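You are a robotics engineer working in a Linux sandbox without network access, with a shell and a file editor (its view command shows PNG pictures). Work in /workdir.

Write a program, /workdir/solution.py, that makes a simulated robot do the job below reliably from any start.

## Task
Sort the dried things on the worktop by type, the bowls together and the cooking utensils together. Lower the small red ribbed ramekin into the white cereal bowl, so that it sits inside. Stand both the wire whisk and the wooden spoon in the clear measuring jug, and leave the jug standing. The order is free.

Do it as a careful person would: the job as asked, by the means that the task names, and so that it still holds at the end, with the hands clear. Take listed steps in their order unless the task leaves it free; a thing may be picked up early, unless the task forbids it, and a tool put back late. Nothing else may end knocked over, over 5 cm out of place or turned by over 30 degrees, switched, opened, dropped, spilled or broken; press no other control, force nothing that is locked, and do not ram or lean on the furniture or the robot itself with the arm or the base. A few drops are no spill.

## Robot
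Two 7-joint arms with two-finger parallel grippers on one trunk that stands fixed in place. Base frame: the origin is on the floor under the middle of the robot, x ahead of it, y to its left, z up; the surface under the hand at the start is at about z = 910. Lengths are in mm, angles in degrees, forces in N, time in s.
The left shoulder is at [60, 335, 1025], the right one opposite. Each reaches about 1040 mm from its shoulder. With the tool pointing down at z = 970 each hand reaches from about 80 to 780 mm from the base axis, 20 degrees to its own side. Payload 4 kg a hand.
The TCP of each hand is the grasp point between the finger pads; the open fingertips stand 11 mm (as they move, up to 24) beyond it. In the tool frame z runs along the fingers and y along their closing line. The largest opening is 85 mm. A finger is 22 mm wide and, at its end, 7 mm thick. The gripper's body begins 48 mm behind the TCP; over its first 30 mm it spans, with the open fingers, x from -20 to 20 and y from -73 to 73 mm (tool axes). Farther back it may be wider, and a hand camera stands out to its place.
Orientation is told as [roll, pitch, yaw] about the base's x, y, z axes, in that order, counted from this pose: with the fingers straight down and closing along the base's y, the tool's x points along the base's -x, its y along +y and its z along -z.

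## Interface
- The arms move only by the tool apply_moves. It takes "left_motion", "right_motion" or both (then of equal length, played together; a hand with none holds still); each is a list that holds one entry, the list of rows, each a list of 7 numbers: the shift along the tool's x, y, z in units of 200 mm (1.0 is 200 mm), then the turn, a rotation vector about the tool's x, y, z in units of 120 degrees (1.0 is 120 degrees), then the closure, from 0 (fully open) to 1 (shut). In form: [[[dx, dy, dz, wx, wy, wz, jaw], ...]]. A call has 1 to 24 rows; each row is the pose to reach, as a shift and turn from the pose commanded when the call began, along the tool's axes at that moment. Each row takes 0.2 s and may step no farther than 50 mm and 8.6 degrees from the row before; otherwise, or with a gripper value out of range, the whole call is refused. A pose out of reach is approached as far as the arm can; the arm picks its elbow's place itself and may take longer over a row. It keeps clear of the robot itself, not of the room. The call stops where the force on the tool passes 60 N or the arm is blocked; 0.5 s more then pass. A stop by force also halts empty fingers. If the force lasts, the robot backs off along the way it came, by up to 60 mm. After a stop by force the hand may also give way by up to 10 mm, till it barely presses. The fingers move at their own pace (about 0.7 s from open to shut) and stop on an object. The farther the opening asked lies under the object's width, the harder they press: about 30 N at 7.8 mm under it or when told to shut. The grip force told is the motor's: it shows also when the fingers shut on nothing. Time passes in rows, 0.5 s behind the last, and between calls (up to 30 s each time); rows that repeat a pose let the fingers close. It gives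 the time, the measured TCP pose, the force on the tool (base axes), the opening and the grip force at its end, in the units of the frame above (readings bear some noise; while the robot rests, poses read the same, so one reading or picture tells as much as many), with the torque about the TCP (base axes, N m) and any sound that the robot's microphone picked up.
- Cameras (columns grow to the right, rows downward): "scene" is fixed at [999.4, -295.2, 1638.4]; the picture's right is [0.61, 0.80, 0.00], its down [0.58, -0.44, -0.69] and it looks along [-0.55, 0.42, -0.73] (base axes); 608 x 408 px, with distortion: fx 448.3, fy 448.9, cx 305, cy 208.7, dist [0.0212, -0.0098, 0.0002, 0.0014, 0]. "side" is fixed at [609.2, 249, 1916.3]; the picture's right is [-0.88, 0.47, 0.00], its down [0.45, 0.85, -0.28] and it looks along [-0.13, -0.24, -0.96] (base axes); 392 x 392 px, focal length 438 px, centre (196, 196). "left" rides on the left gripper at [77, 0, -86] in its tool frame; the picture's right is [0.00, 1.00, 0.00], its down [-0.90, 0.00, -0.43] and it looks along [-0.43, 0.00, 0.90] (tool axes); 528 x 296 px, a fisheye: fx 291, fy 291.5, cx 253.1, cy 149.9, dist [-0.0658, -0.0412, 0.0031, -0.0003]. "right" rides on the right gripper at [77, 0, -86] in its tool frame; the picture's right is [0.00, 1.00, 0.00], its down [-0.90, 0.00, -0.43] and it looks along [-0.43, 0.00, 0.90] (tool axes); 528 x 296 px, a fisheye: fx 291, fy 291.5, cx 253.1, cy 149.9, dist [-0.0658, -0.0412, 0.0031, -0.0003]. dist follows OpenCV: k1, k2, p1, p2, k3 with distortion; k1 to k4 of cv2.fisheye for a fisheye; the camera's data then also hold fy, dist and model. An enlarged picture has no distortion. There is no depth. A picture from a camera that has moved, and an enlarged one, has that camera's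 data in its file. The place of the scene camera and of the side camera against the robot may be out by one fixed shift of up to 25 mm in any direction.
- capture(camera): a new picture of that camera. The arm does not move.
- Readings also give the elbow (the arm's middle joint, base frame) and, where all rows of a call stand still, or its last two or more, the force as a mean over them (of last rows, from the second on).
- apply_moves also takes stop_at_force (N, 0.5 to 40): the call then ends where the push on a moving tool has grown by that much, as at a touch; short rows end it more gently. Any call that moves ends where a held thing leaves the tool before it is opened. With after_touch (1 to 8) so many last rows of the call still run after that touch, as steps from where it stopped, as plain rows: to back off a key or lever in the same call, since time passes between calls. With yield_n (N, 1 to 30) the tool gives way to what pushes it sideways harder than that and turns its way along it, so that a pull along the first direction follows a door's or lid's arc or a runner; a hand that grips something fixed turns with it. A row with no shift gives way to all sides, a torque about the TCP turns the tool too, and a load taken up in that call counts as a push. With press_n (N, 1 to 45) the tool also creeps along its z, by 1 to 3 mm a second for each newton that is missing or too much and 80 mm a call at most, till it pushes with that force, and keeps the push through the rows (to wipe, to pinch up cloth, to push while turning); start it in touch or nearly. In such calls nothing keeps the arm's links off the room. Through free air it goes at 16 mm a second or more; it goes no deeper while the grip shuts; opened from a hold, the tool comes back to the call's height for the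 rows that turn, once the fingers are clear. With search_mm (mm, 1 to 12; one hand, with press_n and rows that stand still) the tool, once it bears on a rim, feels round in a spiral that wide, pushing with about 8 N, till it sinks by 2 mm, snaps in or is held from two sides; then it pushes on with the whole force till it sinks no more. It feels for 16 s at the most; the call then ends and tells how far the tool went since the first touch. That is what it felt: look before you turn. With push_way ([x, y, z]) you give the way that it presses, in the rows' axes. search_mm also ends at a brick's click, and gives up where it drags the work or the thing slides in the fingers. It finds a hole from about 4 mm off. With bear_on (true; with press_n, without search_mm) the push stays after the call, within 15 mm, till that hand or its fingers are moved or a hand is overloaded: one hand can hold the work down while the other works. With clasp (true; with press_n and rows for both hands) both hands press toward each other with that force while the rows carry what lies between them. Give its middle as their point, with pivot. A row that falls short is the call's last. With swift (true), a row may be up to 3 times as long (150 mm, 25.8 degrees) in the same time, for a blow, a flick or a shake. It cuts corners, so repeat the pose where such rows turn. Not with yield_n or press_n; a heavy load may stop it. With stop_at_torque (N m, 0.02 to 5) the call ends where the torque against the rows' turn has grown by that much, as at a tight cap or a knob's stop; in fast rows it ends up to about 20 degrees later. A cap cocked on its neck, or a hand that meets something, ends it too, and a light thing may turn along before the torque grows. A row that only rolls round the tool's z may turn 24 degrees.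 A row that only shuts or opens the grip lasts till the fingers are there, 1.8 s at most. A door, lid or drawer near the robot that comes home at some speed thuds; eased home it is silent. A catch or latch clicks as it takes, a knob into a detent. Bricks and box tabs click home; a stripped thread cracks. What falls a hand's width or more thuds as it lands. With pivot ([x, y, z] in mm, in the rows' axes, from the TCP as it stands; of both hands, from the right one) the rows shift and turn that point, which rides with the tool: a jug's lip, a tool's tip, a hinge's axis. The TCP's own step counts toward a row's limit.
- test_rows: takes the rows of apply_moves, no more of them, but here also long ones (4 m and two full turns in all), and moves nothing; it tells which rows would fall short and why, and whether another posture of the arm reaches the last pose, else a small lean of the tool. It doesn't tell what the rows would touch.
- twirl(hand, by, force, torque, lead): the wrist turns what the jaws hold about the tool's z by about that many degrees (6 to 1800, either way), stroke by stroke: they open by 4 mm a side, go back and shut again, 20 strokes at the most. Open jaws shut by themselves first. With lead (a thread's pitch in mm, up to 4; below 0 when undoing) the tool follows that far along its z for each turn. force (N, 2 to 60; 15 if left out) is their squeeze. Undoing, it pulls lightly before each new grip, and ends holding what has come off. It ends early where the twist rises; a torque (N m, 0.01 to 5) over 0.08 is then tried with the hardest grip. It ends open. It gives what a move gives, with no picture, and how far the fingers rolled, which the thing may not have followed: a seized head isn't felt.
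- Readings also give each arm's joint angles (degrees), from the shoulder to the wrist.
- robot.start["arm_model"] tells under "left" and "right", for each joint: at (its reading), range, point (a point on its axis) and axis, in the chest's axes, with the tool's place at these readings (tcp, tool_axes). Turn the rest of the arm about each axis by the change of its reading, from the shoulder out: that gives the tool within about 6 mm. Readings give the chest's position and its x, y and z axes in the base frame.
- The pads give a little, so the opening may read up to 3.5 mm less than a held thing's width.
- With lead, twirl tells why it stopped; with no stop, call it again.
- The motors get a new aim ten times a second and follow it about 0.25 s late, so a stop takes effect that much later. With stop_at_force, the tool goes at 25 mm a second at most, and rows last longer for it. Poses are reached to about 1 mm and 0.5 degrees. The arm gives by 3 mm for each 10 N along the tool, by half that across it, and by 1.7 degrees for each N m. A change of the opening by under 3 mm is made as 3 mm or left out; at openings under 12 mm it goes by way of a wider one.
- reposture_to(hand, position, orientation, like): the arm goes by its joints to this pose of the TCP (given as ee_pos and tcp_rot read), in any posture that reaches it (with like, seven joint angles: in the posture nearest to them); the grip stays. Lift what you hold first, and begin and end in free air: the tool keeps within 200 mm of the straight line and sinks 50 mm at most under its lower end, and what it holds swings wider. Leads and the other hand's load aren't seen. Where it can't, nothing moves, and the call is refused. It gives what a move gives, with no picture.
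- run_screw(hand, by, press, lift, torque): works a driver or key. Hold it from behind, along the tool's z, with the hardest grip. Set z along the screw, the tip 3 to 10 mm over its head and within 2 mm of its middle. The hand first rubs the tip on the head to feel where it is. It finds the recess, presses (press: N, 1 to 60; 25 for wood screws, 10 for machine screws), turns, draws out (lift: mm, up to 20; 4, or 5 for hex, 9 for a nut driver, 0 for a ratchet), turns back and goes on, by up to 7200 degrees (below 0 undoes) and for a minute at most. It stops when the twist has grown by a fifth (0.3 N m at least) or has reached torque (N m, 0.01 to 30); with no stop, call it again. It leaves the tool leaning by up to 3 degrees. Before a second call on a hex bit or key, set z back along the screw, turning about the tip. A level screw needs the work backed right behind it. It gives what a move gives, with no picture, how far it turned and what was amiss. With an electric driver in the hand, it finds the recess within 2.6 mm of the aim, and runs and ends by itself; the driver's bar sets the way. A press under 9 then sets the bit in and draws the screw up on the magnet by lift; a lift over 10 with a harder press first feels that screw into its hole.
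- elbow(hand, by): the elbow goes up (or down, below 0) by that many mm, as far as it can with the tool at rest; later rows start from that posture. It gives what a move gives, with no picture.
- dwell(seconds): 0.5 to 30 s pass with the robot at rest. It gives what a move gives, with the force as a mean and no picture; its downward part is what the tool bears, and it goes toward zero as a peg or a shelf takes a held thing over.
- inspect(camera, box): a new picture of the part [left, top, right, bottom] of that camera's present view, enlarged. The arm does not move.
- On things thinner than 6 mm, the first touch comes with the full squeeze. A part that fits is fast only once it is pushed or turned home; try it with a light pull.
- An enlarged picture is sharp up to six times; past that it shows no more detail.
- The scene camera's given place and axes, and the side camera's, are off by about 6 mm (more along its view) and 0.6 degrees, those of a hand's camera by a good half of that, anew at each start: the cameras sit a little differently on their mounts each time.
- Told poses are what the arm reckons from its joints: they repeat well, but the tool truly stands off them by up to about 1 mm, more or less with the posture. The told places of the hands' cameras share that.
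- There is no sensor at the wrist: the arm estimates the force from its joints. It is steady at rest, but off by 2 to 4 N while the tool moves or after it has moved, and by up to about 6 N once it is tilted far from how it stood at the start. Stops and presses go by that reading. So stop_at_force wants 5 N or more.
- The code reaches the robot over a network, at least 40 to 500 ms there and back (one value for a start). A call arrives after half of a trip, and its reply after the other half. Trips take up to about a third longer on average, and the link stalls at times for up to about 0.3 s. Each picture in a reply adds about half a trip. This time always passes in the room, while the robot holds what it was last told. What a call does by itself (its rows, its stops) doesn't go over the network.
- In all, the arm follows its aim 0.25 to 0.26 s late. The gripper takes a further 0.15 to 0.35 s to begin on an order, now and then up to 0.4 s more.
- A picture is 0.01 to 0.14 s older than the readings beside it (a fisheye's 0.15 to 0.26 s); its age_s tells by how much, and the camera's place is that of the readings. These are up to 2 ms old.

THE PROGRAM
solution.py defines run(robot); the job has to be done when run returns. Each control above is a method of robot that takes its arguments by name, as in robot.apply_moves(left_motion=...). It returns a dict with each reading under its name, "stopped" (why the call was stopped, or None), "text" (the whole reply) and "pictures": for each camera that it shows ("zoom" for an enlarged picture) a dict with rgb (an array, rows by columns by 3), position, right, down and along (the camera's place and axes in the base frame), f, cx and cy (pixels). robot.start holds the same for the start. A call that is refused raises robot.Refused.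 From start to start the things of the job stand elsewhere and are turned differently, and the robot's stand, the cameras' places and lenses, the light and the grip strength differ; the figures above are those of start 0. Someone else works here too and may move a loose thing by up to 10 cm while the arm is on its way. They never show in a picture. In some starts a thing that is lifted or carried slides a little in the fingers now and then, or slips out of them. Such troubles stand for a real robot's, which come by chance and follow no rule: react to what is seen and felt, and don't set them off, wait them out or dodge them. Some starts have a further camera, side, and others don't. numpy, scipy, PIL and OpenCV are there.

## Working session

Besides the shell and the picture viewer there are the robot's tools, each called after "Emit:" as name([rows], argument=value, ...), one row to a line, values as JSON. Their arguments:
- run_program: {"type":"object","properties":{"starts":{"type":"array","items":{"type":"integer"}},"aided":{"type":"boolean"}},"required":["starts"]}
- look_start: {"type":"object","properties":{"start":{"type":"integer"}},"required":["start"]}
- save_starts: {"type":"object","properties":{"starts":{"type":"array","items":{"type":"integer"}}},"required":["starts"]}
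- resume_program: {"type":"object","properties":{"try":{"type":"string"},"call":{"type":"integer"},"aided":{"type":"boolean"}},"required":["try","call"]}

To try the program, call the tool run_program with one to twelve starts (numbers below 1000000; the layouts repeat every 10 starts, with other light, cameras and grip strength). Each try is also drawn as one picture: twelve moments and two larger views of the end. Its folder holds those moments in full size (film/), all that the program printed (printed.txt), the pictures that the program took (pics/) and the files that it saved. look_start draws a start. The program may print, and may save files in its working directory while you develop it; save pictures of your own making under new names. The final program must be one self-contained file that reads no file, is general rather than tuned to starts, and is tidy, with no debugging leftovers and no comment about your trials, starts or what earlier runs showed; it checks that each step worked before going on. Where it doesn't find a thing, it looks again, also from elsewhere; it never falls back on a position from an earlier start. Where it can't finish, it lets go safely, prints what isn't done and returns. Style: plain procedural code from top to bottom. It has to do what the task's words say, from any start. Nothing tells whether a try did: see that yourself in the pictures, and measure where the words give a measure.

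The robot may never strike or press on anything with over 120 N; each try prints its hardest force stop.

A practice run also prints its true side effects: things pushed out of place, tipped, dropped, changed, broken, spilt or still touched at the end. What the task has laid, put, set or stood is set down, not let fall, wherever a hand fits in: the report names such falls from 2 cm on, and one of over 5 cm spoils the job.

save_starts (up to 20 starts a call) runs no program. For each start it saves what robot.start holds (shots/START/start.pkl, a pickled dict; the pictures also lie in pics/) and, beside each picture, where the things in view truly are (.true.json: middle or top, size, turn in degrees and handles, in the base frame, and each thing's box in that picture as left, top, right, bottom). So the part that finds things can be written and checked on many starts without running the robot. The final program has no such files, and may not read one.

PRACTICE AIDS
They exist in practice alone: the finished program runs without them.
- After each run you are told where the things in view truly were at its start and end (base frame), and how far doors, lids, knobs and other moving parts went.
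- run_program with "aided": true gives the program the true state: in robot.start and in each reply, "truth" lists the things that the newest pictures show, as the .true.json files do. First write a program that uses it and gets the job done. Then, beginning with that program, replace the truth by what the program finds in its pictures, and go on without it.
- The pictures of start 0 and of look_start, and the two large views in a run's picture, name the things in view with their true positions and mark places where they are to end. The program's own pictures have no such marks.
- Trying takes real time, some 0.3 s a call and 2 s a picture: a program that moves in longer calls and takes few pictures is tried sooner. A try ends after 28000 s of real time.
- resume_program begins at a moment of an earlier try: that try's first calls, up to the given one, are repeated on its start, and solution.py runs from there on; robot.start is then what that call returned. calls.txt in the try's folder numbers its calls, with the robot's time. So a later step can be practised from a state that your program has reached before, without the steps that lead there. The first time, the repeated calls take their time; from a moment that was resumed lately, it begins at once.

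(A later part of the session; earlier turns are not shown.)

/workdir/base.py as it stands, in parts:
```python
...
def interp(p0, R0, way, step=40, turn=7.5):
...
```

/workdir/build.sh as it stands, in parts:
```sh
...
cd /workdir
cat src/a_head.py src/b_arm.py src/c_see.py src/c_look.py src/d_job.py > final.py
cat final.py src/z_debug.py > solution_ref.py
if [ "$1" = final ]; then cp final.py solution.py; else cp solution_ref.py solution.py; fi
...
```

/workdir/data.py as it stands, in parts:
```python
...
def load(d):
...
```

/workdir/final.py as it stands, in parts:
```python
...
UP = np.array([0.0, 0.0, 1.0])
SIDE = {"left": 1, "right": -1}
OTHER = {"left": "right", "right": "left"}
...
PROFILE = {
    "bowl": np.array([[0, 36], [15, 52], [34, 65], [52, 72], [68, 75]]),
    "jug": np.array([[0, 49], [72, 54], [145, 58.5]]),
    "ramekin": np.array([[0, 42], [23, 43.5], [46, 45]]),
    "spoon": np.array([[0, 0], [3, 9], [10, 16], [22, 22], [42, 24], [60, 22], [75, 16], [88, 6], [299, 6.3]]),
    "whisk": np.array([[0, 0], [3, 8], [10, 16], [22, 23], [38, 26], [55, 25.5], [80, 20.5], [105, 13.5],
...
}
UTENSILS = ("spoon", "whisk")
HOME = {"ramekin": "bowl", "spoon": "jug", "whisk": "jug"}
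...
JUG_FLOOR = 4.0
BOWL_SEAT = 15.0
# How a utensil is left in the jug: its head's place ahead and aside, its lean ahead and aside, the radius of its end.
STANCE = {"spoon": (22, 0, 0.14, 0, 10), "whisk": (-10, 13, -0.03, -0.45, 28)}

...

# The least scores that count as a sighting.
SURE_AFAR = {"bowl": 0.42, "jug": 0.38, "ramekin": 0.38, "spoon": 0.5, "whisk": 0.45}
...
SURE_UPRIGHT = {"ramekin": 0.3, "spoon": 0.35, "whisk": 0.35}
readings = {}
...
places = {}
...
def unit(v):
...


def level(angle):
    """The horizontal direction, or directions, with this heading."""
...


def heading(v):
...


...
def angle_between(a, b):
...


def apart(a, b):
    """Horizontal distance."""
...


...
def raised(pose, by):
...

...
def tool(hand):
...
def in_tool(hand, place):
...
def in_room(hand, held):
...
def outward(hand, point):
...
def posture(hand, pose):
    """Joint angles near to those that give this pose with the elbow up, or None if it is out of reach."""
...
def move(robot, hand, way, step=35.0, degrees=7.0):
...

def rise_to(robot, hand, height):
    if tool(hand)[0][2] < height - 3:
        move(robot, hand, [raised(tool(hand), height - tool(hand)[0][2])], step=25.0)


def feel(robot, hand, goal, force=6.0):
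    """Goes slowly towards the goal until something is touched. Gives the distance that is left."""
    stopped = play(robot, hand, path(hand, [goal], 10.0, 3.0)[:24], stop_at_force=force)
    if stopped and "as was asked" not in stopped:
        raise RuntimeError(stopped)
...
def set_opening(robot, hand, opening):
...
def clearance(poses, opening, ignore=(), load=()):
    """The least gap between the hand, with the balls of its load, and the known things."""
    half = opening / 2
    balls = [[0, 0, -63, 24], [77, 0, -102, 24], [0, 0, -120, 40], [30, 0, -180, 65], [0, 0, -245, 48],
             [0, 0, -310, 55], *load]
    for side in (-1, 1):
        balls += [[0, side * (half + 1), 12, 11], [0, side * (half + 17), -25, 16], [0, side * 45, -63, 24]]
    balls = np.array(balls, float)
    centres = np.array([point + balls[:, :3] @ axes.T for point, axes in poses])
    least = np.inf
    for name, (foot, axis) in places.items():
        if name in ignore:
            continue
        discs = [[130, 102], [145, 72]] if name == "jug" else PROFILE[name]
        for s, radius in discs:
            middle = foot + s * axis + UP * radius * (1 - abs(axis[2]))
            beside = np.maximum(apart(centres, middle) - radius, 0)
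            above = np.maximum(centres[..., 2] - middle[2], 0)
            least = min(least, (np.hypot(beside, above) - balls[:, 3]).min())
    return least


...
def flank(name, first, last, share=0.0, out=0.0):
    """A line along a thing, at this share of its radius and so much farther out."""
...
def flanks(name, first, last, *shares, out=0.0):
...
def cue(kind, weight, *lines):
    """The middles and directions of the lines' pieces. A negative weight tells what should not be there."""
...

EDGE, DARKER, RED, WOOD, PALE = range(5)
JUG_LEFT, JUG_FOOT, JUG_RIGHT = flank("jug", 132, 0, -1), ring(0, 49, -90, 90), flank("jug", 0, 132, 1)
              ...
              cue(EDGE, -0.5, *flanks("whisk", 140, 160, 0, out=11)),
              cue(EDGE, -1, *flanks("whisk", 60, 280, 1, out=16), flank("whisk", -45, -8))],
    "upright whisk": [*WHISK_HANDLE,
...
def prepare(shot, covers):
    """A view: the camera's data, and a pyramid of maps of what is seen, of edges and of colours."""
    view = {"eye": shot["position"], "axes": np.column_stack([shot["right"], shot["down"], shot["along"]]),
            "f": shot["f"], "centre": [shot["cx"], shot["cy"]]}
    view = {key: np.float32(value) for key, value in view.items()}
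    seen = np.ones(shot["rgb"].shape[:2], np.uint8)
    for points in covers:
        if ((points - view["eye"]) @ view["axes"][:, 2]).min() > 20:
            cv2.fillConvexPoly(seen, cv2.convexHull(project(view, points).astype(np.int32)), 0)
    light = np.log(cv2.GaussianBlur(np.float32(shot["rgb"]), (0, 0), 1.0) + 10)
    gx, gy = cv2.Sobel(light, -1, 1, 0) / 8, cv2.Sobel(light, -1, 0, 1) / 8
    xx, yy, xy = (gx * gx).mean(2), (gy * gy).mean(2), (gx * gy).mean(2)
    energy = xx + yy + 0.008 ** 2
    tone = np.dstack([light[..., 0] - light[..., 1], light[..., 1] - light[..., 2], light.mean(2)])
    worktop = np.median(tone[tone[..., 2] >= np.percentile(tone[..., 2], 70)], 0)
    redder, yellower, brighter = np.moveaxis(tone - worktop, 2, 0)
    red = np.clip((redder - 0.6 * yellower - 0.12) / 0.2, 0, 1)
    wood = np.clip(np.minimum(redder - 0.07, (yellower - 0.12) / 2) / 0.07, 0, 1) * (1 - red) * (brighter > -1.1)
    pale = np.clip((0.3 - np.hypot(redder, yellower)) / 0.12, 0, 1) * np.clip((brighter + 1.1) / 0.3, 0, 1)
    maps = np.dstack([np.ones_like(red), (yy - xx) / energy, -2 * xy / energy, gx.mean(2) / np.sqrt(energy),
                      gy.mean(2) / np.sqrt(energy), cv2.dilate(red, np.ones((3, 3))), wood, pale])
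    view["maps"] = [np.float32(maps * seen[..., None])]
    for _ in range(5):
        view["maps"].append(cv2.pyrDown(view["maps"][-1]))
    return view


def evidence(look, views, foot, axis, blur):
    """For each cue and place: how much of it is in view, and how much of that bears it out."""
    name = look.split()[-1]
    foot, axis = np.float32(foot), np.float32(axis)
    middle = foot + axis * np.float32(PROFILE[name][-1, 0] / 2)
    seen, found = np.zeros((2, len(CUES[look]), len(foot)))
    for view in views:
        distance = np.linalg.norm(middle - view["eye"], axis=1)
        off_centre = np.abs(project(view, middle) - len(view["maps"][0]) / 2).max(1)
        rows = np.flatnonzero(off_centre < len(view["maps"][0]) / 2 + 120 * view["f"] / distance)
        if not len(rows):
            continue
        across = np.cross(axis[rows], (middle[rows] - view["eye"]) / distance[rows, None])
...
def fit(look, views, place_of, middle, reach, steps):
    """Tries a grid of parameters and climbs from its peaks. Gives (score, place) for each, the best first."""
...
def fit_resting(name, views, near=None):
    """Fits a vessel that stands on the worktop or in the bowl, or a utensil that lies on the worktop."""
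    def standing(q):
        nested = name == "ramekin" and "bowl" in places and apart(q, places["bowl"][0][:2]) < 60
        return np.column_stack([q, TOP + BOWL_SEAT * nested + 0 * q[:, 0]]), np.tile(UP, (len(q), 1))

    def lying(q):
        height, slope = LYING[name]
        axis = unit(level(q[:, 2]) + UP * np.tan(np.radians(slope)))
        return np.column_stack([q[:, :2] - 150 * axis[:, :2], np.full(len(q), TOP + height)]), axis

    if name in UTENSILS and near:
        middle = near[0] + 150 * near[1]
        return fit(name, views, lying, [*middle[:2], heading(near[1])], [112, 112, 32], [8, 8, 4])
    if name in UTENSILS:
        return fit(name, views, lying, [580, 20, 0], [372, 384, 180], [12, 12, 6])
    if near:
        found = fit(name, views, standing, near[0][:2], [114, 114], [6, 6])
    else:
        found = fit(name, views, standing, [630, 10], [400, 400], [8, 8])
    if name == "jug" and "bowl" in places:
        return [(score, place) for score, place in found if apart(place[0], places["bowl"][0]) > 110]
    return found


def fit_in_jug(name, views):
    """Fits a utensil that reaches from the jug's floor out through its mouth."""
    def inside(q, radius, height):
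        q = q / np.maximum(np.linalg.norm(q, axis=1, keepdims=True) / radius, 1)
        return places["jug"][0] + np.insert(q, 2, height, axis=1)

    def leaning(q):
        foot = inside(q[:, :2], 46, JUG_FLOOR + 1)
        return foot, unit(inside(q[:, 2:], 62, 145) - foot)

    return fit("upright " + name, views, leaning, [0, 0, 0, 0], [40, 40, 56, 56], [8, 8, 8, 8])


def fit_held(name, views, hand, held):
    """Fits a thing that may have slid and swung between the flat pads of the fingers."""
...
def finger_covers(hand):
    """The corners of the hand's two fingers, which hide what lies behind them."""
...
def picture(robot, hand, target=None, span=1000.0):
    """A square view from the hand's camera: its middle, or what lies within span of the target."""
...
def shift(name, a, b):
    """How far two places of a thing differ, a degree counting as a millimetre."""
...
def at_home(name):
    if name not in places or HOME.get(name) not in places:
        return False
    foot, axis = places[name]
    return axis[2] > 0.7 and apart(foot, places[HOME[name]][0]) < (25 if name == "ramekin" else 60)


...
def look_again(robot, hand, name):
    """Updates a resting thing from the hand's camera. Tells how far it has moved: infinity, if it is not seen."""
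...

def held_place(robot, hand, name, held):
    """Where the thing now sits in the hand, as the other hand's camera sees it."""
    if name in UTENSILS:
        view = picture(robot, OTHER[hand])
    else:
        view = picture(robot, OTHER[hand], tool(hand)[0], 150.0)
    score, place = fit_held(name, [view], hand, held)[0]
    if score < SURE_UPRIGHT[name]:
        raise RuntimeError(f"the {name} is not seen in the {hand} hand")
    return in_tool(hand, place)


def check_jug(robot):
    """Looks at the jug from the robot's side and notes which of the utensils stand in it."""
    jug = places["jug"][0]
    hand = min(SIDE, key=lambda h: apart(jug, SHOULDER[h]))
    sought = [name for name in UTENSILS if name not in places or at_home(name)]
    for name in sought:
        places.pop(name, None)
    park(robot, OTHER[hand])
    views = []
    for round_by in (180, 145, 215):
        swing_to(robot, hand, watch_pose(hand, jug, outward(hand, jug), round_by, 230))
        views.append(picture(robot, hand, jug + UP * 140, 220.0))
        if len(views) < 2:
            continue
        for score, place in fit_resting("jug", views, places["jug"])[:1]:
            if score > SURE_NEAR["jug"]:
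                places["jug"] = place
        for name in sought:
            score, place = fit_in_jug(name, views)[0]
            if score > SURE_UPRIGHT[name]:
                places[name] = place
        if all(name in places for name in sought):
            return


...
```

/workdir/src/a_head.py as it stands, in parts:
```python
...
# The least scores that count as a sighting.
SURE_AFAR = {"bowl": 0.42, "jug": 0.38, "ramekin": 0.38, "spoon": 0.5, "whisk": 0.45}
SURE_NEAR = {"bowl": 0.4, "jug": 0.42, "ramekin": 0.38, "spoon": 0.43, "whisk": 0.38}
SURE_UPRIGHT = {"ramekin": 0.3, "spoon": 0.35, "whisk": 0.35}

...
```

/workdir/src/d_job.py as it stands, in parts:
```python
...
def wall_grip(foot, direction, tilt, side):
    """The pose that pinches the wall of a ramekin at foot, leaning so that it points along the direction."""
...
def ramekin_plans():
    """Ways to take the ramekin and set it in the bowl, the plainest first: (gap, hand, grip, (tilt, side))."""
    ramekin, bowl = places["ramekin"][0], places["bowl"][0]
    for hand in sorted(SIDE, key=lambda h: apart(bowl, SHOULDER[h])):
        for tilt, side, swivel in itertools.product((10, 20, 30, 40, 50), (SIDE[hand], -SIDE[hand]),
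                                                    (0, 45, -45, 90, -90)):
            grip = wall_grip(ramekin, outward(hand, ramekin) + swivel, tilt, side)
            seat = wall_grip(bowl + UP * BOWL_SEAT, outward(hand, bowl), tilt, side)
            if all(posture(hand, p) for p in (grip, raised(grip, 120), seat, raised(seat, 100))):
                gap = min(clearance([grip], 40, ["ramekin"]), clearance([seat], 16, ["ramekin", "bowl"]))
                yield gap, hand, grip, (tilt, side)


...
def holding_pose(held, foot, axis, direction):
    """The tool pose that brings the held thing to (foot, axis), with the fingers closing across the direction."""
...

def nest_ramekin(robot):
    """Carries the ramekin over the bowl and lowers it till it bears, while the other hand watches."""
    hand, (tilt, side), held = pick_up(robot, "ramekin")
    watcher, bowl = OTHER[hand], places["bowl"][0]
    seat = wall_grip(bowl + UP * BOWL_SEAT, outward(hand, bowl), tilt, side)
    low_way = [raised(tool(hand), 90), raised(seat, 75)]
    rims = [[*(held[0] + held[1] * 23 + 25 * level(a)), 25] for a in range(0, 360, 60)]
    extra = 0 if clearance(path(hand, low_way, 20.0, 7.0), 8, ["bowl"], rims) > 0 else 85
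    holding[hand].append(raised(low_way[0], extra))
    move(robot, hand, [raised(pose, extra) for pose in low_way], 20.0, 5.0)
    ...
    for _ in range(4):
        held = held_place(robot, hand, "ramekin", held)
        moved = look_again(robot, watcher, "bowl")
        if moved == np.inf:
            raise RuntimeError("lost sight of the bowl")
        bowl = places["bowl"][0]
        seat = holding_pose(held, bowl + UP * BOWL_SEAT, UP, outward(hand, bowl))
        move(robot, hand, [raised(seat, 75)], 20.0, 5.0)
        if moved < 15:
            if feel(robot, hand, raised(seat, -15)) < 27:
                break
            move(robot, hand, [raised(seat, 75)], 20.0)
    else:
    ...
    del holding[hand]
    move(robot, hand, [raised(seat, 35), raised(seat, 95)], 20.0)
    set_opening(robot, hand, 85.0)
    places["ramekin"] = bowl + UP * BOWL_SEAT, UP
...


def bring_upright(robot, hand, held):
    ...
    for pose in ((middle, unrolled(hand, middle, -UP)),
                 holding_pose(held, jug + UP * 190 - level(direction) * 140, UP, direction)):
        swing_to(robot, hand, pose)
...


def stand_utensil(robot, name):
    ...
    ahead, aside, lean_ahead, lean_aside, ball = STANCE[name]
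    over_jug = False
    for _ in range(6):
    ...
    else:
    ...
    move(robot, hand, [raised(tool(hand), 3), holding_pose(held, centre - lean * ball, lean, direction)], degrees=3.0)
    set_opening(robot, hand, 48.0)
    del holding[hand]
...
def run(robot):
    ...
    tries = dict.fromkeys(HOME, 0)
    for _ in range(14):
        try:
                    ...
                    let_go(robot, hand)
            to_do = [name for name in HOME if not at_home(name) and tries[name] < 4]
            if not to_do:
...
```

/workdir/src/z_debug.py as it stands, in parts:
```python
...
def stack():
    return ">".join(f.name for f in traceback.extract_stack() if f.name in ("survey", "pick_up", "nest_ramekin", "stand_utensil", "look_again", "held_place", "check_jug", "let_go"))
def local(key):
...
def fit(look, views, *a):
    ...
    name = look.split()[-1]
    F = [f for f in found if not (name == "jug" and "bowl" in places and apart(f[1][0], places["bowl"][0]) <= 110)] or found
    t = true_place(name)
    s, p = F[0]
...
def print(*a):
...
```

View /workdir/tmp/m.png

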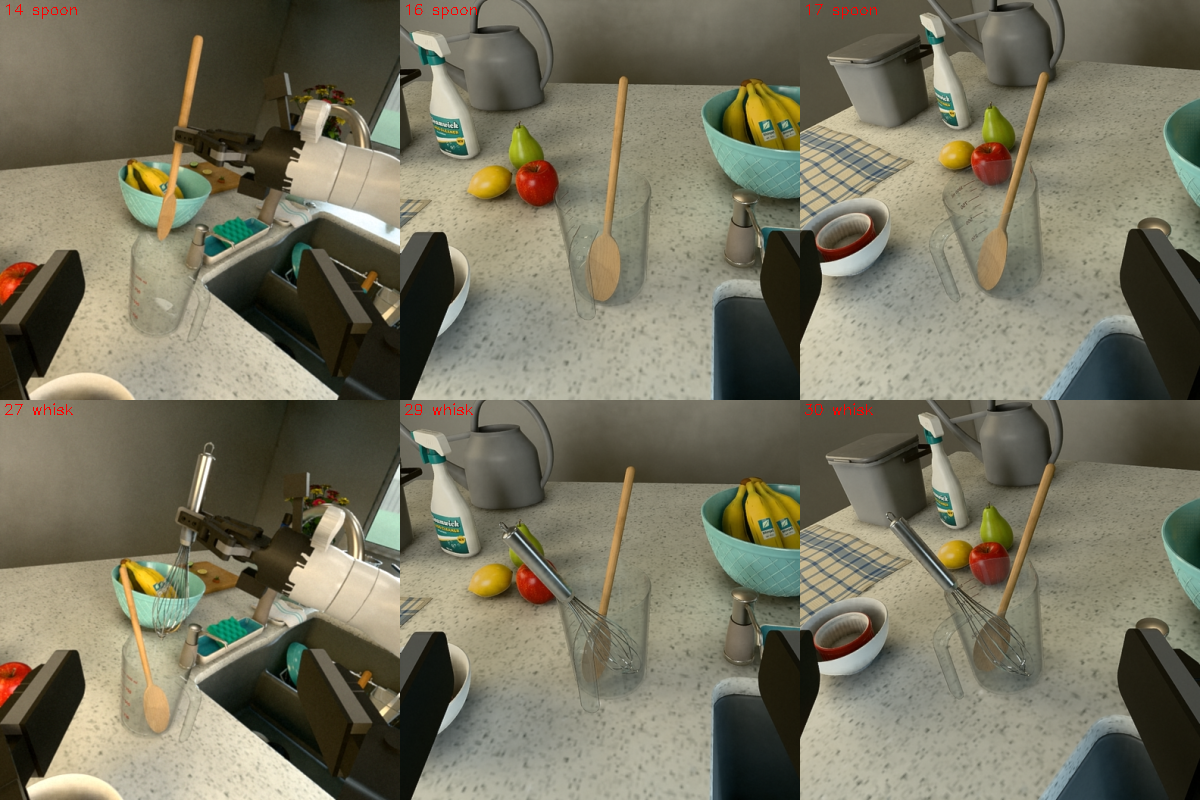

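```bash
cd /workdir && python3 - <<'E'
def sub(f, a, b, n=1):
    s=open(f).read(); assert s.count(a)>=1, (f,a); open(f,'w').write(s.replace(a,b))
A,B,C,L,D='src/a_head.py','src/b_arm.py','src/c_see.py','src/c_look.py','src/d_job.py'
sub(A,'"spoon": (22, 0, 0.14, 0, 10)','"spoon": (19, 0, 0.2, 0, 10)')
sub(A,'UTENSILS = (','LENGTH = {name: outline[-1, 0] for name, outline in PROFILE.items()}\nUTENSILS = (')
sub(A,'# The least scores','''# What a thing may be mistaken for, and how near to that thing's axis its own middle cannot be.
LOOKALIKE = {"jug": ("bowl", 110), "whisk": ("spoon", 25)}

# The least scores''')
sub(B,'''def rise_to(robot, hand, height):
    if tool(hand)[0][2] < height - 3:
        move(robot, hand, [raised(tool(hand), height - tool(hand)[0][2])], step=25.0)
''','''def rise_to(robot, hand, height):
    """Lifts the hand straight off, and then draws it in as far as the arm's length demands."""
    by = height - tool(hand)[0][2]
    if by > 3:
        point, axes = raised(tool(hand), by)
        goals = [(point - level(outward(hand, point)) * inward, axes) for inward in range(0, 200, 20)]
        goal = next((pose for pose in goals if posture(hand, pose)), goals[0])
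        move(robot, hand, [raised(tool(hand), min(by, 35)), goal], step=20.0)
''')
sub(B,'''        discs = [[130, 102], [145, 72]] if name == "jug" else PROFILE[name]
        for s, radius in discs:
''','''        along = np.linspace(0, LENGTH[name], 20)
        discs = [[130, 102], [145, 72]] if name == "jug" else zip(along, np.interp(along, *PROFILE[name].T))
        for s, radius in discs:
''')
sub(C,'EDGE, DARKER, RED, WOOD, PALE = range(5)','EDGE, DARKER, RED, WOOD, PALE, MURKY = range(6)')
sub(C,'''cv2.dilate(red, np.ones((3, 3))), wood, pale])''','''cv2.dilate(red, np.ones((3, 3))), wood, pale, 1 - pale])''')
sub(C,'''              cue(EDGE, -1, *flanks("whisk", 60, 280, 1, out=16), flank("whisk", -45, -8))],''','''              cue(EDGE, -1, *flanks("whisk", 60, 280, 1, out=16), flank("whisk", -45, -8)),
              cue(MURKY, -2, *flanks("whisk", 0, 274, 1, out=12))],''')
sub(C,'np.float32(PROFILE[name][-1, 0] / 2)','np.float32(LENGTH[name] / 2)')
s=open(C).read()
old=s[s.index('    if name in UTENSILS and near:'):s.index('def fit_in_jug')]
sub(C,old,'''    if name in UTENSILS and near:
        middle = near[0] + 150 * near[1]
        found = fit(name, views, lying, [*middle[:2], heading(near[1])], [112, 112, 32], [8, 8, 4])
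    elif name in UTENSILS:
        found = fit(name, views, lying, [580, 20, 0], [372, 384, 180], [12, 12, 6])
    elif near:
        found = fit(name, views, standing, near[0][:2], [114, 114], [6, 6])
    else:
        found = fit(name, views, standing, [630, 10], [400, 400], [8, 8])
    other, least = LOOKALIKE.get(name, (None, 0))
    if other not in places:
        return found
    line = places[other][0] + np.outer(np.linspace(0, LENGTH[other], 30), places[other][1])
    return [(score, (foot, axis)) for score, (foot, axis) in found
            if apart(line, foot + axis * LENGTH[name] / 2).min() > least]


''')
sub(L,'(25 if name == "ramekin" else 60)','(40 if name == "ramekin" else 60)')
s=open(L).read()
old=s[s.index('def held_place'):s.index('def check_jug')]
sub(L,old,'''def watch(robot, hand, name, held):
    """Has the other hand look at a held thing and its vessel. Gives its place in the hand, and the vessel's shift.

    A small shift is put down to the watching camera, and is taken off what that camera tells of the held thing.
    """
    watcher, vessel = OTHER[hand], HOME[name]
    known = places[vessel]
    moved = look_again(robot, watcher, vessel)
    if moved == np.inf:
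        raise RuntimeError(f"lost sight of the {vessel}")
    foot, axis = in_room(hand, held)
    view = picture(robot, watcher, foot + axis * LENGTH[name] / 2, LENGTH[name] / 2 + 110)
    if moved < 15:
        view["eye"] += known[0] - places[vessel][0]
        places[vessel], moved = known, 0.0
    score, place = fit_held(name, [view], hand, held)[0]
    if score < SURE_UPRIGHT[name]:
        raise RuntimeError(f"the {name} is not seen in the {hand} hand")
    return in_tool(hand, place), moved


''')
sub(D,'''            if all(posture(hand, p) for p in (grip, raised(grip, 120), seat, raised(seat, 100))):
''','''            steeper = wall_grip(bowl + UP * (BOWL_SEAT + 85), outward(hand, bowl), tilt - 10, side)
            if all(posture(hand, pose) for pose in (grip, raised(grip, 120), seat, steeper)):
''')
sub(D,'''        held = held_place(robot, hand, "ramekin", held)
        moved = look_again(robot, watcher, "bowl")
        if moved == np.inf:
            raise RuntimeError("lost sight of the bowl")
        bowl = places["bowl"][0]
        seat = holding_pose(held, bowl + UP * BOWL_SEAT, UP, outward(hand, bowl))
        move(robot, hand, [raised(seat, 75)], 20.0, 5.0)
        if moved < 15:
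            if feel(robot, hand, raised(seat, -15)) < 27:
                break
''','''        held, moved = watch(robot, hand, "ramekin", held)
        bowl = places["bowl"][0]
        seat = holding_pose(held, bowl + UP * BOWL_SEAT, UP, outward(hand, bowl))
        move(robot, hand, [raised(seat, 75)], 20.0, 5.0)
        if not moved:
            if lower(robot, hand, seat, 20):
                break
''')
sub(D,'''    move(robot, hand, [raised(seat, 35), raised(seat, 95)], 20.0)
''','''    rise_to(robot, hand, seat[0][2] + 95)
''')
sub(D,'''def nest_ramekin(robot):''','''def lower(robot, hand, seat, leeway):
    """Lowers a held thing till it bears. Tells whether it did so, and no higher than the leeway over its seat."""
    return 1.5 < feel(robot, hand, raised(seat, -25)) < 25 + leeway


def nest_ramekin(robot):''')
sub(D,'jug + UP * 190 - level(direction) * 140','jug + UP * 190 - level(direction) * 190')
s=open(D).read()
old=s[s.index('    over_jug = False'):s.index('    set_opening(robot, hand, 48.0)')]
sub(D,old,'''    for attempt in range(6):
        last = held
        held, moved = watch(robot, hand, name, held)
        if -held[0] @ held[1] < 150 or angle_between(held[1], [1, 0, 0]) > 50:
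            raise RuntimeError(f"the {name} has slid too far in the fingers")
        jug = places["jug"][0]
        direction = outward(hand, jug)
        forward, sideways = level(direction), level(direction + 90 * SIDE[hand])
        mouth = holding_pose(held, jug + forward * min(ahead, 15) + UP * 130, UP, direction)
        if attempt and not moved and np.linalg.norm(held[0] - last[0]) < 20:
            lean = unit(UP + forward * lean_ahead / 2)
            seat = holding_pose(held, jug + UP * JUG_FLOOR + forward * ahead, lean, direction)
            move(robot, hand, [raised(mouth, 50), mouth], 20.0)
            move(robot, hand, [raised(seat, 90)], 20.0)
            if lower(robot, hand, seat, 18 + 3 * attempt):
                break
            move(robot, hand, [raised(seat, 90), mouth], 20.0)
        move(robot, hand, [raised(mouth, 55)], 25.0, 5.0)
    else:
        raise RuntimeError(f"the {name} would not go down into the jug")
    centre = in_room(hand, held)[0] + lean * ball + UP * 3 + sideways * aside
    lean = unit(UP + forward * lean_ahead + sideways * lean_aside)
    move(robot, hand, [raised(tool(hand), 3), holding_pose(held, centre - lean * ball, lean, direction)], degrees=3.0)
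    feel(robot, hand, raised(tool(hand), -20))
''')
sub(D,'range(14)','range(20)')
sub(D,'tries[name] < 4','tries[name] < 6')
Z='src/z_debug.py'
sub(Z,'"held_place"','"watch"')
sub(Z,'''    F = [f for f in found if not (name == "jug" and "bowl" in places and apart(f[1][0], places["bowl"][0]) <= 110)] or found
''','''    F = found
    if look in LOOKALIKE and LOOKALIKE[look][0] in places:
        other, least = LOOKALIKE[look]
        line = places[other][0] + np.outer(np.linspace(0, LENGTH[other], 30), places[other][1])
        F = [f for f in found if apart(line, f[1][0] + f[1][1] * LENGTH[name] / 2).min() > least] or found
''')
E
./build.sh; cat > ev4.py <<'E'
import sys, glob, pickle, cv2, numpy as np
import final as R
from multiprocessing import Pool
def view_of(p):
    p = dict(p, rgb=cv2.imdecode(p["jpg"], 1)); R.readings.update(p["readings"])
    return R.prepare(p, R.finger_covers("left") + R.finger_covers("right"))
def one(d):
    mode = sys.argv[1]; out = []
    P = pickle.load(open(d + "/pics.pkl", "rb")); seen = 0
    for i, p in enumerate(P):
        for f in p["fits"]:
            R.places.clear(); R.places.update(p["places"]); found = None; t = f["true"]
            tag = f["tag"].split(">")[-1]; name = f["look"].split()[-1]
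            if mode == "survey" and tag == "survey" and name == sys.argv[2]:
                for g in p["fits"]:
                    if g["look"] in ("bowl", "spoon") and g["look"] != name and g["true"]: R.places[g["look"]] = g["found"][0][1]
                found = R.fit_resting(name, [view_of(q) for q in P[i - f["n"] + 1:i + 1]])
            if mode == "near" and tag == "look_again" and name == sys.argv[2]:
                found = R.fit_resting(name, [view_of(p)], p["places"][name])
            if mode == "absent" and tag == "check_jug" and name == "spoon" and not any(g["look"] == "upright whisk" for g in p["fits"]):
                found = R.fit_in_jug("whisk", [view_of(q) for q in P[i - f["n"] + 1:i + 1]]); t = None
            if found:
                e = np.array([R.shift(name, pl, t) if t else 99 for s, pl in found]); s = np.array([s for s, pl in found])
                k = np.flatnonzero(e > 30)[:1]
                out.append((s[e < 22].max(initial=0), s[e > 30].max(initial=0), e[0], f"{d.split('start')[1]}#{i}", [(np.round(found[j][1][0]).tolist(), round(R.heading(found[j][1][1]))) for j in k]))
    return out
if __name__ == "__main__":
    Q = sum(Pool(2).map(one, sorted(g for pat in sys.argv[3:] for g in glob.glob(pat))), [])
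    T, F = np.array([q[:2] for q in Q]).T
    print(sys.argv[1:3], len(Q), "T", np.percentile(T, [0, 10, 50]).round(2), "F", np.percentile(F, [50, 90, 100]).round(2), "err", np.percentile([q[2] for q in Q], [50, 90, 100]).round())
    for k in np.argsort(T / F if T.max() else -F)[:4]: print("   ", np.round(Q[k][:3], 2), *Q[k][3:])
E
export OMP_NUM_THREADS=1; time python3 ev4.py survey whisk 'runs/00[78]_*'; python3 ev4.py near whisk 'runs/00[78]_*';  python3 ev4.py absent whisk 'runs/00[78]_*'
```

```text
978 solution.py
['survey', 'whisk'] 26 T [0.48 0.51 0.55] F [0.4  0.42 0.46] err [ 4.  7. 10.]
    [0.52 0.46 2.01] 33#7 [([812.0, -549.0, 940.0], 81)]
    [0.5  0.41 3.99] 23#18 [([817.0, -491.0, 940.0], 93)]
    [0.52 0.41 2.01] 33#5 [([304.0, -6.0, 940.0], -21)]
    [0.51 0.4  3.99] 23#14 [([306.0, -34.0, 940.0], -16)]
['near', 'whisk'] 49 T [0.34 0.43 0.52] F [0.3  0.35 0.39] err [ 5.  7. 12.]
    [0.34 0.27 2.87] 29#27 [([211.0, -64.0, 940.0], -6)]
    [0.34 0.27 3.51] 29#26 [([211.0, -66.0, 940.0], -6)]
    [0.44 0.35 1.4 ] 23#28 [([557.0, -83.0, 940.0], 168)]
    [ 0.38  0.3  12.18] 29#25 [([293.0, -102.0, 940.0], 0)]
['absent', 'whisk'] 14 T [0. 0. 0.] F [0.29 0.31 0.33] err [99. 99. 99.]
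    [ 0.    0.33 99.  ] 28#19 [([775.0, -89.0, 915.0], 36)]
    [ 0.    0.31 99.  ] 26#19 [([890.0, -29.0, 915.0], 16)]
    [ 0.    0.31 99.  ] 23#26 [([763.0, -116.0, 915.0], 25)]
    [ 0.    0.31 99.  ] 33#20 [([770.0, -104.0, 915.0], 30)]
real	1m58.444s
user	3m40.415s
sys	0m0.974s
```

```bash
cd /workdir && python3 - <<'E'
def sub(f, a, b, n=1):
    s=open(f).read(); assert s.count(a)>=1, (f,a); open(f,'w').write(s.replace(a,b))
A,B,C,L,D='src/a_head.py','src/b_arm.py','src/c_see.py','src/c_look.py','src/d_job.py'
sub(A,'{"ramekin": 0.3, "spoon": 0.35, "whisk": 0.35}','{"ramekin": 0.4, "spoon": 0.42, "whisk": 0.37}')
sub(A,'"spoon": 0.5, "whisk": 0.45}','"spoon": 0.5, "whisk": 0.44}')
sub(D,'for attempt in range(6):\n        last = held','for attempt, dodge in enumerate((0, 0, 12, -12, 0, 12)):\n        last = held')
sub(D,'''            lean = unit(UP + forward * lean_ahead / 2)
            seat = holding_pose(held, jug + UP * JUG_FLOOR + forward * ahead, lean, direction)
            move(robot, hand, [raised(mouth, 50), mouth], 20.0)
            move(robot, hand, [raised(seat, 90)], 20.0)
''','''            spot = jug + UP * JUG_FLOOR + forward * ahead + sideways * dodge
            seat = holding_pose(held, spot, UP + forward * lean_ahead / 2, direction)
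            move(robot, hand, [raised(mouth, 50), mouth, raised(seat, 90)], 20.0)
''')
sub(D,'''    centre = in_room(hand, held)[0] + lean * ball + UP * 3 + sideways * aside
''','''    centre = in_room(hand, held)[0] + UP * (ball + 3) + sideways * (aside - dodge)
''')
sub('stats.py','x','x') if 0 else 0
E
./build.sh
```

```text
977 solution.py
```

Emit:
run_program(starts=[25,28,32,33,34,35,36,37,38,39,40,41], aided=true)

```text
start 25: the program ran to its end; ended at 274 s after 95 calls; force stops 0; side effects: none; picture: runs/009_start25/film.png
truly, at the start (base frame, mm): ramekin middle [551.0, -20.0, 933.0], turned -34.0 degrees; cereal bowl middle [754.0, 128.0, 944.0], turned -13.0 degrees; whisk middle [430.0, -170.0, 937.0], turned 0.0 degrees; measuring jug top [754.0, -85.0, 914.0], turned -143.0 degrees; wooden spoon middle [377.0, 95.0, 918.0], turned -89.0 degrees; measuring jug middle [742.0, -94.0, 982.0], turned -143.0 degrees
truly, at the end (base frame, mm): ramekin middle [755.0, 129.0, 949.0], turned -26.0 degrees; cereal bowl middle [754.0, 128.0, 944.0], turned -13.0 degrees; whisk middle [728.0, -51.0, 1042.0], turned -70.0 degrees; measuring jug top [758.0, -80.0, 914.0], turned -142.0 degrees; wooden spoon middle [802.0, -46.0, 1047.0], turned -139.0 degrees
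truly, parts that move: soap pump slides from 0 (shut) to 13 (open) mm: -0 at the start, -0 to -0 on the way, -0 at the end; spray bottle trigger turns from 0 (shut) to 20 (open) degrees: -0 at the start, -0 to -0 on the way, -0 at the end; top left unit drawer slides from 0 (shut) to 555 (open) mm: 0 at the start, 0 to 0 on the way, 0 at the end; crockery cupboard door turns from 0 (shut) to 108 (open) degrees: 0 at the start, 0 to 0 on the way, 0 at the end; tap spout turns from 0 (shut) to 60 (open) degrees: 0 at the start, 0 to 0 on the way, 0 at the end

start 28: the program ran to its end; ended at 239 s after 91 calls; force stops 0; side effects: none; picture: runs/009_start28/film.png
truly, at the start (base frame, mm): ramekin middle [542.0, 33.0, 933.0], turned 82.0 degrees; cereal bowl middle [786.0, 170.0, 944.0], turned 79.0 degrees; whisk middle [464.0, -163.0, 937.0], turned -18.0 degrees; measuring jug top [756.0, -90.0, 914.0], turned 40.0 degrees; wooden spoon middle [393.0, 104.0, 918.0], turned 105.0 degrees
truly, at the end (base frame, mm): ramekin middle [787.0, 171.0, 949.0], turned 93.0 degrees; cereal bowl middle [786.0, 170.0, 944.0], turned 78.0 degrees; whisk middle [727.0, -65.0, 1038.0], turned -54.0 degrees; measuring jug top [756.0, -90.0, 914.0], turned 40.0 degrees; wooden spoon middle [804.0, -74.0, 1058.0], turned -165.0 degrees; checked tea towel middle [549.0, 496.0, 911.0], its own corners [[214.0, 730.0, 911.0], [218.0, 267.0, 912.0], [880.0, 259.0, 911.0], [875.0, 721.0, 911.0]], 100% lying open
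truly, parts that move: soap pump slides from 0 (shut) to 13 (open) mm: -0 at the start, -0 to -0 on the way, -0 at the end; tap spout turns from 0 (shut) to 60 (open) degrees: 0 at the start, 0 to 0 on the way, 0 at the end; top left unit drawer slides from 0 (shut) to 555 (open) mm: 0 at the start, 0 to 0 on the way, 0 at the end

start 32: the program ran to its end; ended at 244 s after 95 calls; force stops 0; side effects: none; picture: runs/009_start32/film.png
truly, at the start (base frame, mm): ramekin middle [400.0, 201.0, 933.0], turned -91.0 degrees; cereal bowl middle [861.0, 158.0, 944.0], turned 168.0 degrees; whisk middle [537.0, -82.0, 937.0], turned -172.0 degrees; measuring jug top [807.0, -126.0, 914.0], turned 49.0 degrees; wooden spoon middle [399.0, 51.0, 918.0], turned 170.0 degrees
truly, at the end (base frame, mm): ramekin middle [861.0, 160.0, 949.0], turned -57.0 degrees; cereal bowl middle [861.0, 158.0, 944.0], turned 168.0 degrees; whisk middle [778.0, -95.0, 1042.0], turned -78.0 degrees; measuring jug top [806.0, -129.0, 914.0], turned 50.0 degrees; wooden spoon middle [853.0, -123.0, 1052.0], turned -164.0 degrees
truly, parts that move: soap pump slides from 0 (shut) to 13 (open) mm: -0 at the start, -0 to -0 on the way, -0 at the end; top left unit drawer slides from 0 (shut) to 555 (open) mm: 0 at the start, 0 to 0 on the way, 0 at the end; second left unit drawer slides from 0 (shut) to 555 (open) mm: 0 at the start, 0 to 0 on the way, 0 at the end; spray bottle trigger turns from 0 (shut) to 20 (open) degrees: -0 at the start, -0 to -0 on the way, -0 at the end; tap spout turns from 0 (shut) to 60 (open) degrees: 0 at the start, 0 to 0 on the way, 0 at the end

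start 33: the program ran to its end; ended at 247 s after 88 calls; force stops 0; side effects: none; picture: runs/009_start33/film.png
truly, at the start (base frame, mm): ramekin middle [579.0, 174.0, 933.0], turned -47.0 degrees; cereal bowl middle [831.0, 196.0, 944.0], turned 161.0 degrees; whisk middle [447.0, -58.0, 937.0], turned -13.0 degrees; measuring jug top [762.0, -107.0, 914.0], turned 50.0 degrees; wooden spoon middle [386.0, 45.0, 918.0], turned -178.0 degrees; checked tea towel middle [599.0, 546.0, 911.0], its own corners [[264.0, 780.0, 911.0], [268.0, 317.0, 912.0], [930.0, 309.0, 911.0], [925.0, 771.0, 911.0]], 100% lying open; measuring jug middle [771.0, -96.0, 982.0], turned 50.0 degrees
truly, at the end (base frame, mm): ramekin middle [831.0, 197.0, 949.0], turned -52.0 degrees; cereal bowl middle [831.0, 196.0, 944.0], turned 161.0 degrees; whisk middle [733.0, -80.0, 1041.0], turned -55.0 degrees; measuring jug top [773.0, -102.0, 914.0], turned 47.0 degrees; wooden spoon middle [817.0, -84.0, 1052.0], turned -163.0 degrees
truly, parts that move: soap pump slides from 0 (shut) to 13 (open) mm: -0 at the start, -0 to -0 on the way, -0 at the end; top left unit drawer slides from 0 (shut) to 555 (open) mm: 0 at the start, 0 to 0 on the way, 0 at the end; second left unit drawer slides from 0 (shut) to 555 (open) mm: 0 at the start, 0 to 0 on the way, 0 at the end; crockery cupboard door turns from 0 (shut) to 108 (open) degrees: 0 at the start, 0 to 0 on the way, 0 at the end; tap spout turns from 0 (shut) to 60 (open) degrees: 0 at the start, 0 to 0 on the way, 0 at the end
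solution.py:824: UserWarning: Gimbal lock detected. Setting third angle to zero since it is not possible to uniquely determine all angles.
  bring_upright(robot, hand, held)

start 34: the program ran to its end; ended at 247 s after 90 calls; force stops 0; side effects: none; picture: runs/009_start34/film.png
truly, at the start (base frame, mm): ramekin middle [498.0, 197.0, 933.0], turned -154.0 degrees; cereal bowl middle [686.0, 112.0, 944.0], turned -156.0 degrees; whisk middle [390.0, -135.0, 937.0], turned -2.0 degrees; measuring jug top [804.0, -110.0, 914.0], turned 178.0 degrees; wooden spoon middle [418.0, 61.0, 918.0], turned -9.0 degrees
truly, at the end (base frame, mm): ramekin middle [685.0, 111.0, 949.0], turned -150.0 degrees; cereal bowl middle [686.0, 111.0, 944.0], turned -156.0 degrees; whisk middle [782.0, -88.0, 1043.0], turned -58.0 degrees; measuring jug top [821.0, -112.0, 914.0], turned -175.0 degrees; wooden spoon middle [878.0, -108.0, 1049.0], turned -166.0 degrees
truly, parts that move: soap pump slides from 0 (shut) to 13 (open) mm: -0 at the start, -0 to -0 on the way, -0 at the end; top left unit drawer slides from 0 (shut) to 555 (open) mm: 0 at the start, 0 to 0 on the way, 0 at the end; crockery cupboard door turns from 0 (shut) to 108 (open) degrees: 0 at the start, 0 to 0 on the way, 0 at the end; tap spout turns from 0 (shut) to 60 (open) degrees: 0 at the start, 0 to 0 on the way, 0 at the end

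start 35: the program ran to its end; ended at 242 s after 94 calls; force stops 0; side effects: none; picture: runs/009_start35/film.png
truly, at the start (base frame, mm): ramekin middle [551.0, -20.0, 933.0], turned -34.0 degrees; cereal bowl middle [754.0, 128.0, 944.0], turned -13.0 degrees; whisk middle [430.0, -170.0, 937.0], turned 0.0 degrees; measuring jug top [754.0, -85.0, 914.0], turned -143.0 degrees; wooden spoon middle [377.0, 95.0, 918.0], turned -89.0 degrees
truly, at the end (base frame, mm): ramekin middle [754.0, 129.0, 949.0], turned -66.0 degrees; cereal bowl middle [754.0, 128.0, 944.0], turned -13.0 degrees; whisk middle [719.0, -67.0, 1038.0], turned -45.0 degrees; measuring jug top [754.0, -86.0, 914.0], turned -143.0 degrees; wooden spoon middle [794.0, -52.0, 1043.0], turned -164.0 degrees
truly, parts that move: soap pump slides from 0 (shut) to 13 (open) mm: -0 at the start, -0 to -0 on the way, -0 at the end; spray bottle trigger turns from 0 (shut) to 20 (open) degrees: -0 at the start, -0 to -0 on the way, -0 at the end; top left unit drawer slides from 0 (shut) to 555 (open) mm: 0 at the start, 0 to 0 on the way, 0 at the end; crockery cupboard door turns from 0 (shut) to 108 (open) degrees: 0 at the start, 0 to 0 on the way, 0 at the end; tap spout turns from 0 (shut) to 60 (open) degrees: 0 at the start, 0 to 0 on the way, 0 at the end

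start 36: the program ran to its end; ended at 347 s after 149 calls; force stops 0; side effects: none; picture: runs/009_start36/film.png
truly, at the start (base frame, mm): ramekin middle [409.0, -2.0, 933.0], turned 153.0 degrees; cereal bowl middle [638.0, 92.0, 944.0], turned 56.0 degrees; whisk middle [480.0, -219.0, 937.0], turned 0.0 degrees; measuring jug top [886.0, -33.0, 914.0], turned 93.0 degrees; wooden spoon middle [405.0, -149.0, 918.0], turned 1.0 degrees
truly, at the end (base frame, mm): ramekin middle [640.0, 93.0, 949.0], turned 175.0 degrees; cereal bowl middle [638.0, 92.0, 944.0], turned 56.0 degrees; whisk middle [429.0, -339.0, 915.0], turned -46.0 degrees; measuring jug top [886.0, -33.0, 914.0], turned 93.0 degrees; wooden spoon middle [932.0, -16.0, 1056.0], turned -159.0 degrees
truly, parts that move: top left unit drawer slides from 0 (shut) to 555 (open) mm: 0 at the start, 0 to 0 on the way, 0 at the end; crockery cupboard door turns from 0 (shut) to 108 (open) degrees: 0 at the start, 0 to 0 on the way, 0 at the end; soap pump slides from 0 (shut) to 13 (open) mm: -0 at the start, -0 to -0 on the way, -0 at the end; spray bottle trigger turns from 0 (shut) to 20 (open) degrees: -0 at the start, -0 to -0 on the way, -0 at the end; tap spout turns from 0 (shut) to 60 (open) degrees: 0 at the start, 0 to 0 on the way, 0 at the end
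Starting afresh: stopped in row 12 (right hand): the held thing left the tool; the commanded pose is now the m
Starting afresh: the left hand fell short
Starting afresh: the left hand fell short
Starting afresh: the left hand fell short
Starting afresh: the left hand fell short
Starting afresh: the left hand fell short
Starting afresh: the left hand fell short
Starting afresh: the left hand fell short
Starting afresh: the left hand fell short
Starting afresh: the left hand fell short
Starting afresh: the left hand fell short
Starting afresh: the left hand fell short
Starting afresh: the left hand fell short
Starting afresh: the left hand fell short
Starting afresh: the left hand fell short
Starting afresh: the left hand fell short
Starting afresh: the left hand fell short
Starting afresh: the left hand fell short
Starting afresh: the left hand fell short
Not done: the whisk is not seen in the jug.

start 37: the program ran to its end; ended at 237 s after 94 calls; force stops 0; side effects: none; picture: runs/009_start37/film.png
truly, at the start (base frame, mm): ramekin middle [559.0, 114.0, 933.0], turned -6.0 degrees; cereal bowl middle [786.0, 83.0, 944.0], turned 89.0 degrees; whisk middle [430.0, -234.0, 937.0], turned 0.0 degrees; measuring jug top [792.0, -178.0, 914.0], turned -141.0 degrees; wooden spoon middle [573.0, -38.0, 918.0], turned -2.0 degrees; measuring jug middle [781.0, -187.0, 982.0], turned -141.0 degrees
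truly, at the end (base frame, mm): ramekin middle [788.0, 85.0, 949.0], turned -13.0 degrees; cereal bowl middle [787.0, 83.0, 944.0], turned 89.0 degrees; whisk middle [765.0, -149.0, 1038.0], turned -65.0 degrees; measuring jug top [792.0, -177.0, 914.0], turned -141.0 degrees; wooden spoon middle [831.0, -141.0, 1044.0], turned -164.0 degrees; checked tea towel middle [599.0, 446.0, 911.0], its own corners [[264.0, 680.0, 911.0], [268.0, 217.0, 912.0], [930.0, 209.0, 911.0], [925.0, 671.0, 911.0]], 100% lying open
truly, parts that move: soap pump slides from 0 (shut) to 13 (open) mm: -0 at the start, -0 to -0 on the way, -0 at the end; top left unit drawer slides from 0 (shut) to 555 (open) mm: 0 at the start, 0 to 0 on the way, 0 at the end; food waste caddy lid turns from 0 (shut) to 108 (open) degrees: -0 at the start, -0 to -0 on the way, -0 at the end; tap spout turns from 0 (shut) to 60 (open) degrees: 0 at the start, 0 to 0 on the way, 0 at the end

start 38: the program ran to its end; ended at 243 s after 88 calls; force stops 0; side effects: none; picture: runs/009_start38/film.png
truly, at the start (base frame, mm): ramekin middle [542.0, 33.0, 933.0], turned 82.0 degrees; cereal bowl middle [786.0, 170.0, 944.0], turned 79.0 degrees; whisk middle [464.0, -163.0, 937.0], turned -18.0 degrees; measuring jug top [756.0, -90.0, 914.0], turned 40.0 degrees; wooden spoon middle [393.0, 104.0, 918.0], turned 105.0 degrees; measuring jug middle [767.0, -81.0, 982.0], turned 40.0 degrees
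truly, at the end (base frame, mm): ramekin middle [786.0, 171.0, 949.0], turned 101.0 degrees; cereal bowl middle [786.0, 170.0, 944.0], turned 79.0 degrees; whisk middle [736.0, -59.0, 1042.0], turned -64.0 degrees; measuring jug top [771.0, -86.0, 914.0], turned 44.0 degrees; wooden spoon middle [816.0, -68.0, 1052.0], turned -152.0 degrees; checked tea towel middle [549.0, 496.0, 911.0], its own corners [[214.0, 730.0, 911.0], [218.0, 267.0, 912.0], [880.0, 259.0, 911.0], [875.0, 721.0, 911.0]], 100% lying open
truly, parts that move: soap pump slides from 0 (shut) to 13 (open) mm: -0 at the start, -0 to -0 on the way, -0 at the end; tap spout turns from 0 (shut) to 60 (open) degrees: 0 at the start, 0 to 0 on the way, 0 at the end; top left unit drawer slides from 0 (shut) to 555 (open) mm: 0 at the start, 0 to 0 on the way, 0 at the end

start 39: the program ran to its end; ended at 235 s after 87 calls; force stops 0; side effects: none; picture: runs/009_start39/film.png
truly, at the start (base frame, mm): ramekin middle [321.0, 195.0, 933.0], turned -56.0 degrees; cereal bowl middle [604.0, 135.0, 944.0], turned 26.0 degrees; whisk middle [479.0, -121.0, 937.0], turned 177.0 degrees; measuring jug top [793.0, -66.0, 914.0], turned -19.0 degrees; wooden spoon middle [440.0, -20.0, 918.0], turned 0.0 degrees
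truly, at the end (base frame, mm): ramekin middle [606.0, 137.0, 949.0], turned -47.0 degrees; cereal bowl middle [604.0, 135.0, 944.0], turned 25.0 degrees; whisk middle [762.0, -41.0, 1042.0], turned -62.0 degrees; measuring jug top [799.0, -68.0, 914.0], turned -18.0 degrees; wooden spoon middle [841.0, -46.0, 1051.0], turned -130.0 degrees
truly, parts that move: soap pump slides from 0 (shut) to 13 (open) mm: -0 at the start, -0 to -0 on the way, -0 at the end; top left unit drawer slides from 0 (shut) to 555 (open) mm: 0 at the start, 0 to 0 on the way, 0 at the end; crockery cupboard door turns from 0 (shut) to 108 (open) degrees: 0 at the start, 0 to 0 on the way, 0 at the end; tap spout turns from 0 (shut) to 60 (open) degrees: 0 at the start, 0 to 0 on the way, 0 at the end

start 40: the program ran to its end; ended at 238 s after 88 calls; force stops 0; side effects: none; picture: runs/009_start40/film.png
truly, at the start (base frame, mm): ramekin middle [486.0, 213.0, 933.0], turned -26.0 degrees; cereal bowl middle [747.0, 211.0, 944.0], turned -73.0 degrees; whisk middle [375.0, -59.0, 937.0], turned 172.0 degrees; measuring jug top [737.0, -44.0, 914.0], turned -86.0 degrees; wooden spoon middle [457.0, 94.0, 918.0], turned -4.0 degrees; checked tea towel middle [599.0, 546.0, 911.0], its own corners [[264.0, 780.0, 911.0], [268.0, 317.0, 912.0], [930.0, 309.0, 911.0], [925.0, 771.0, 911.0]], 100% lying open; measuring jug middle [738.0, -59.0, 982.0], turned -86.0 degrees
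truly, at the end (base frame, mm): ramekin middle [748.0, 212.0, 949.0], turned -31.0 degrees; cereal bowl middle [747.0, 211.0, 944.0], turned -73.0 degrees; whisk middle [698.0, -21.0, 1043.0], turned -59.0 degrees; measuring jug top [737.0, -45.0, 914.0], turned -86.0 degrees; wooden spoon middle [779.0, -22.0, 1051.0], turned -153.0 degrees
truly, parts that move: soap pump slides from 0 (shut) to 13 (open) mm: -0 at the start, -0 to -0 on the way, -0 at the end; top left unit drawer slides from 0 (shut) to 555 (open) mm: 0 at the start, 0 to 0 on the way, 0 at the end; spray bottle trigger turns from 0 (shut) to 20 (open) degrees: -0 at the start, -0 to -0 on the way, -0 at the end; crockery cupboard door turns from 0 (shut) to 108 (open) degrees: 0 at the start, 0 to 0 on the way, 0 at the end; tap spout turns from 0 (shut) to 60 (open) degrees: 0 at the start, 0 to 0 on the way, 0 at the end

start 41: the program ran to its end; ended at 256 s after 99 calls; force stops 0; side effects: none; picture: runs/009_start41/film.png
truly, at the start (base frame, mm): ramekin middle [338.0, 134.0, 933.0], turned 62.0 degrees; cereal bowl middle [682.0, 82.0, 944.0], turned 149.0 degrees; whisk middle [430.0, -187.0, 937.0], turned 0.0 degrees; measuring jug top [756.0, -149.0, 914.0], turned -44.0 degrees; wooden spoon middle [440.0, -67.0, 918.0], turned 0.0 degrees
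truly, at the end (base frame, mm): ramekin middle [683.0, 83.0, 949.0], turned 73.0 degrees; cereal bowl middle [682.0, 82.0, 944.0], turned 148.0 degrees; whisk middle [724.0, -116.0, 1042.0], turned -65.0 degrees; measuring jug top [759.0, -150.0, 914.0], turned -44.0 degrees; wooden spoon middle [800.0, -132.0, 1045.0], turned -128.0 degrees
truly, parts that move: soap pump slides from 0 (shut) to 13 (open) mm: -0 at the start, -0 to -0 on the way, -0 at the end; top left unit drawer slides from 0 (shut) to 555 (open) mm: 0 at the start, 0 to 0 on the way, 0 at the end; crockery cupboard door turns from 0 (shut) to 108 (open) degrees: 0 at the start, 0 to 0 on the way, 0 at the end; tap spout turns from 0 (shut) to 60 (open) degrees: 0 at the start, 0 to 0 on the way, 0 at the end
```

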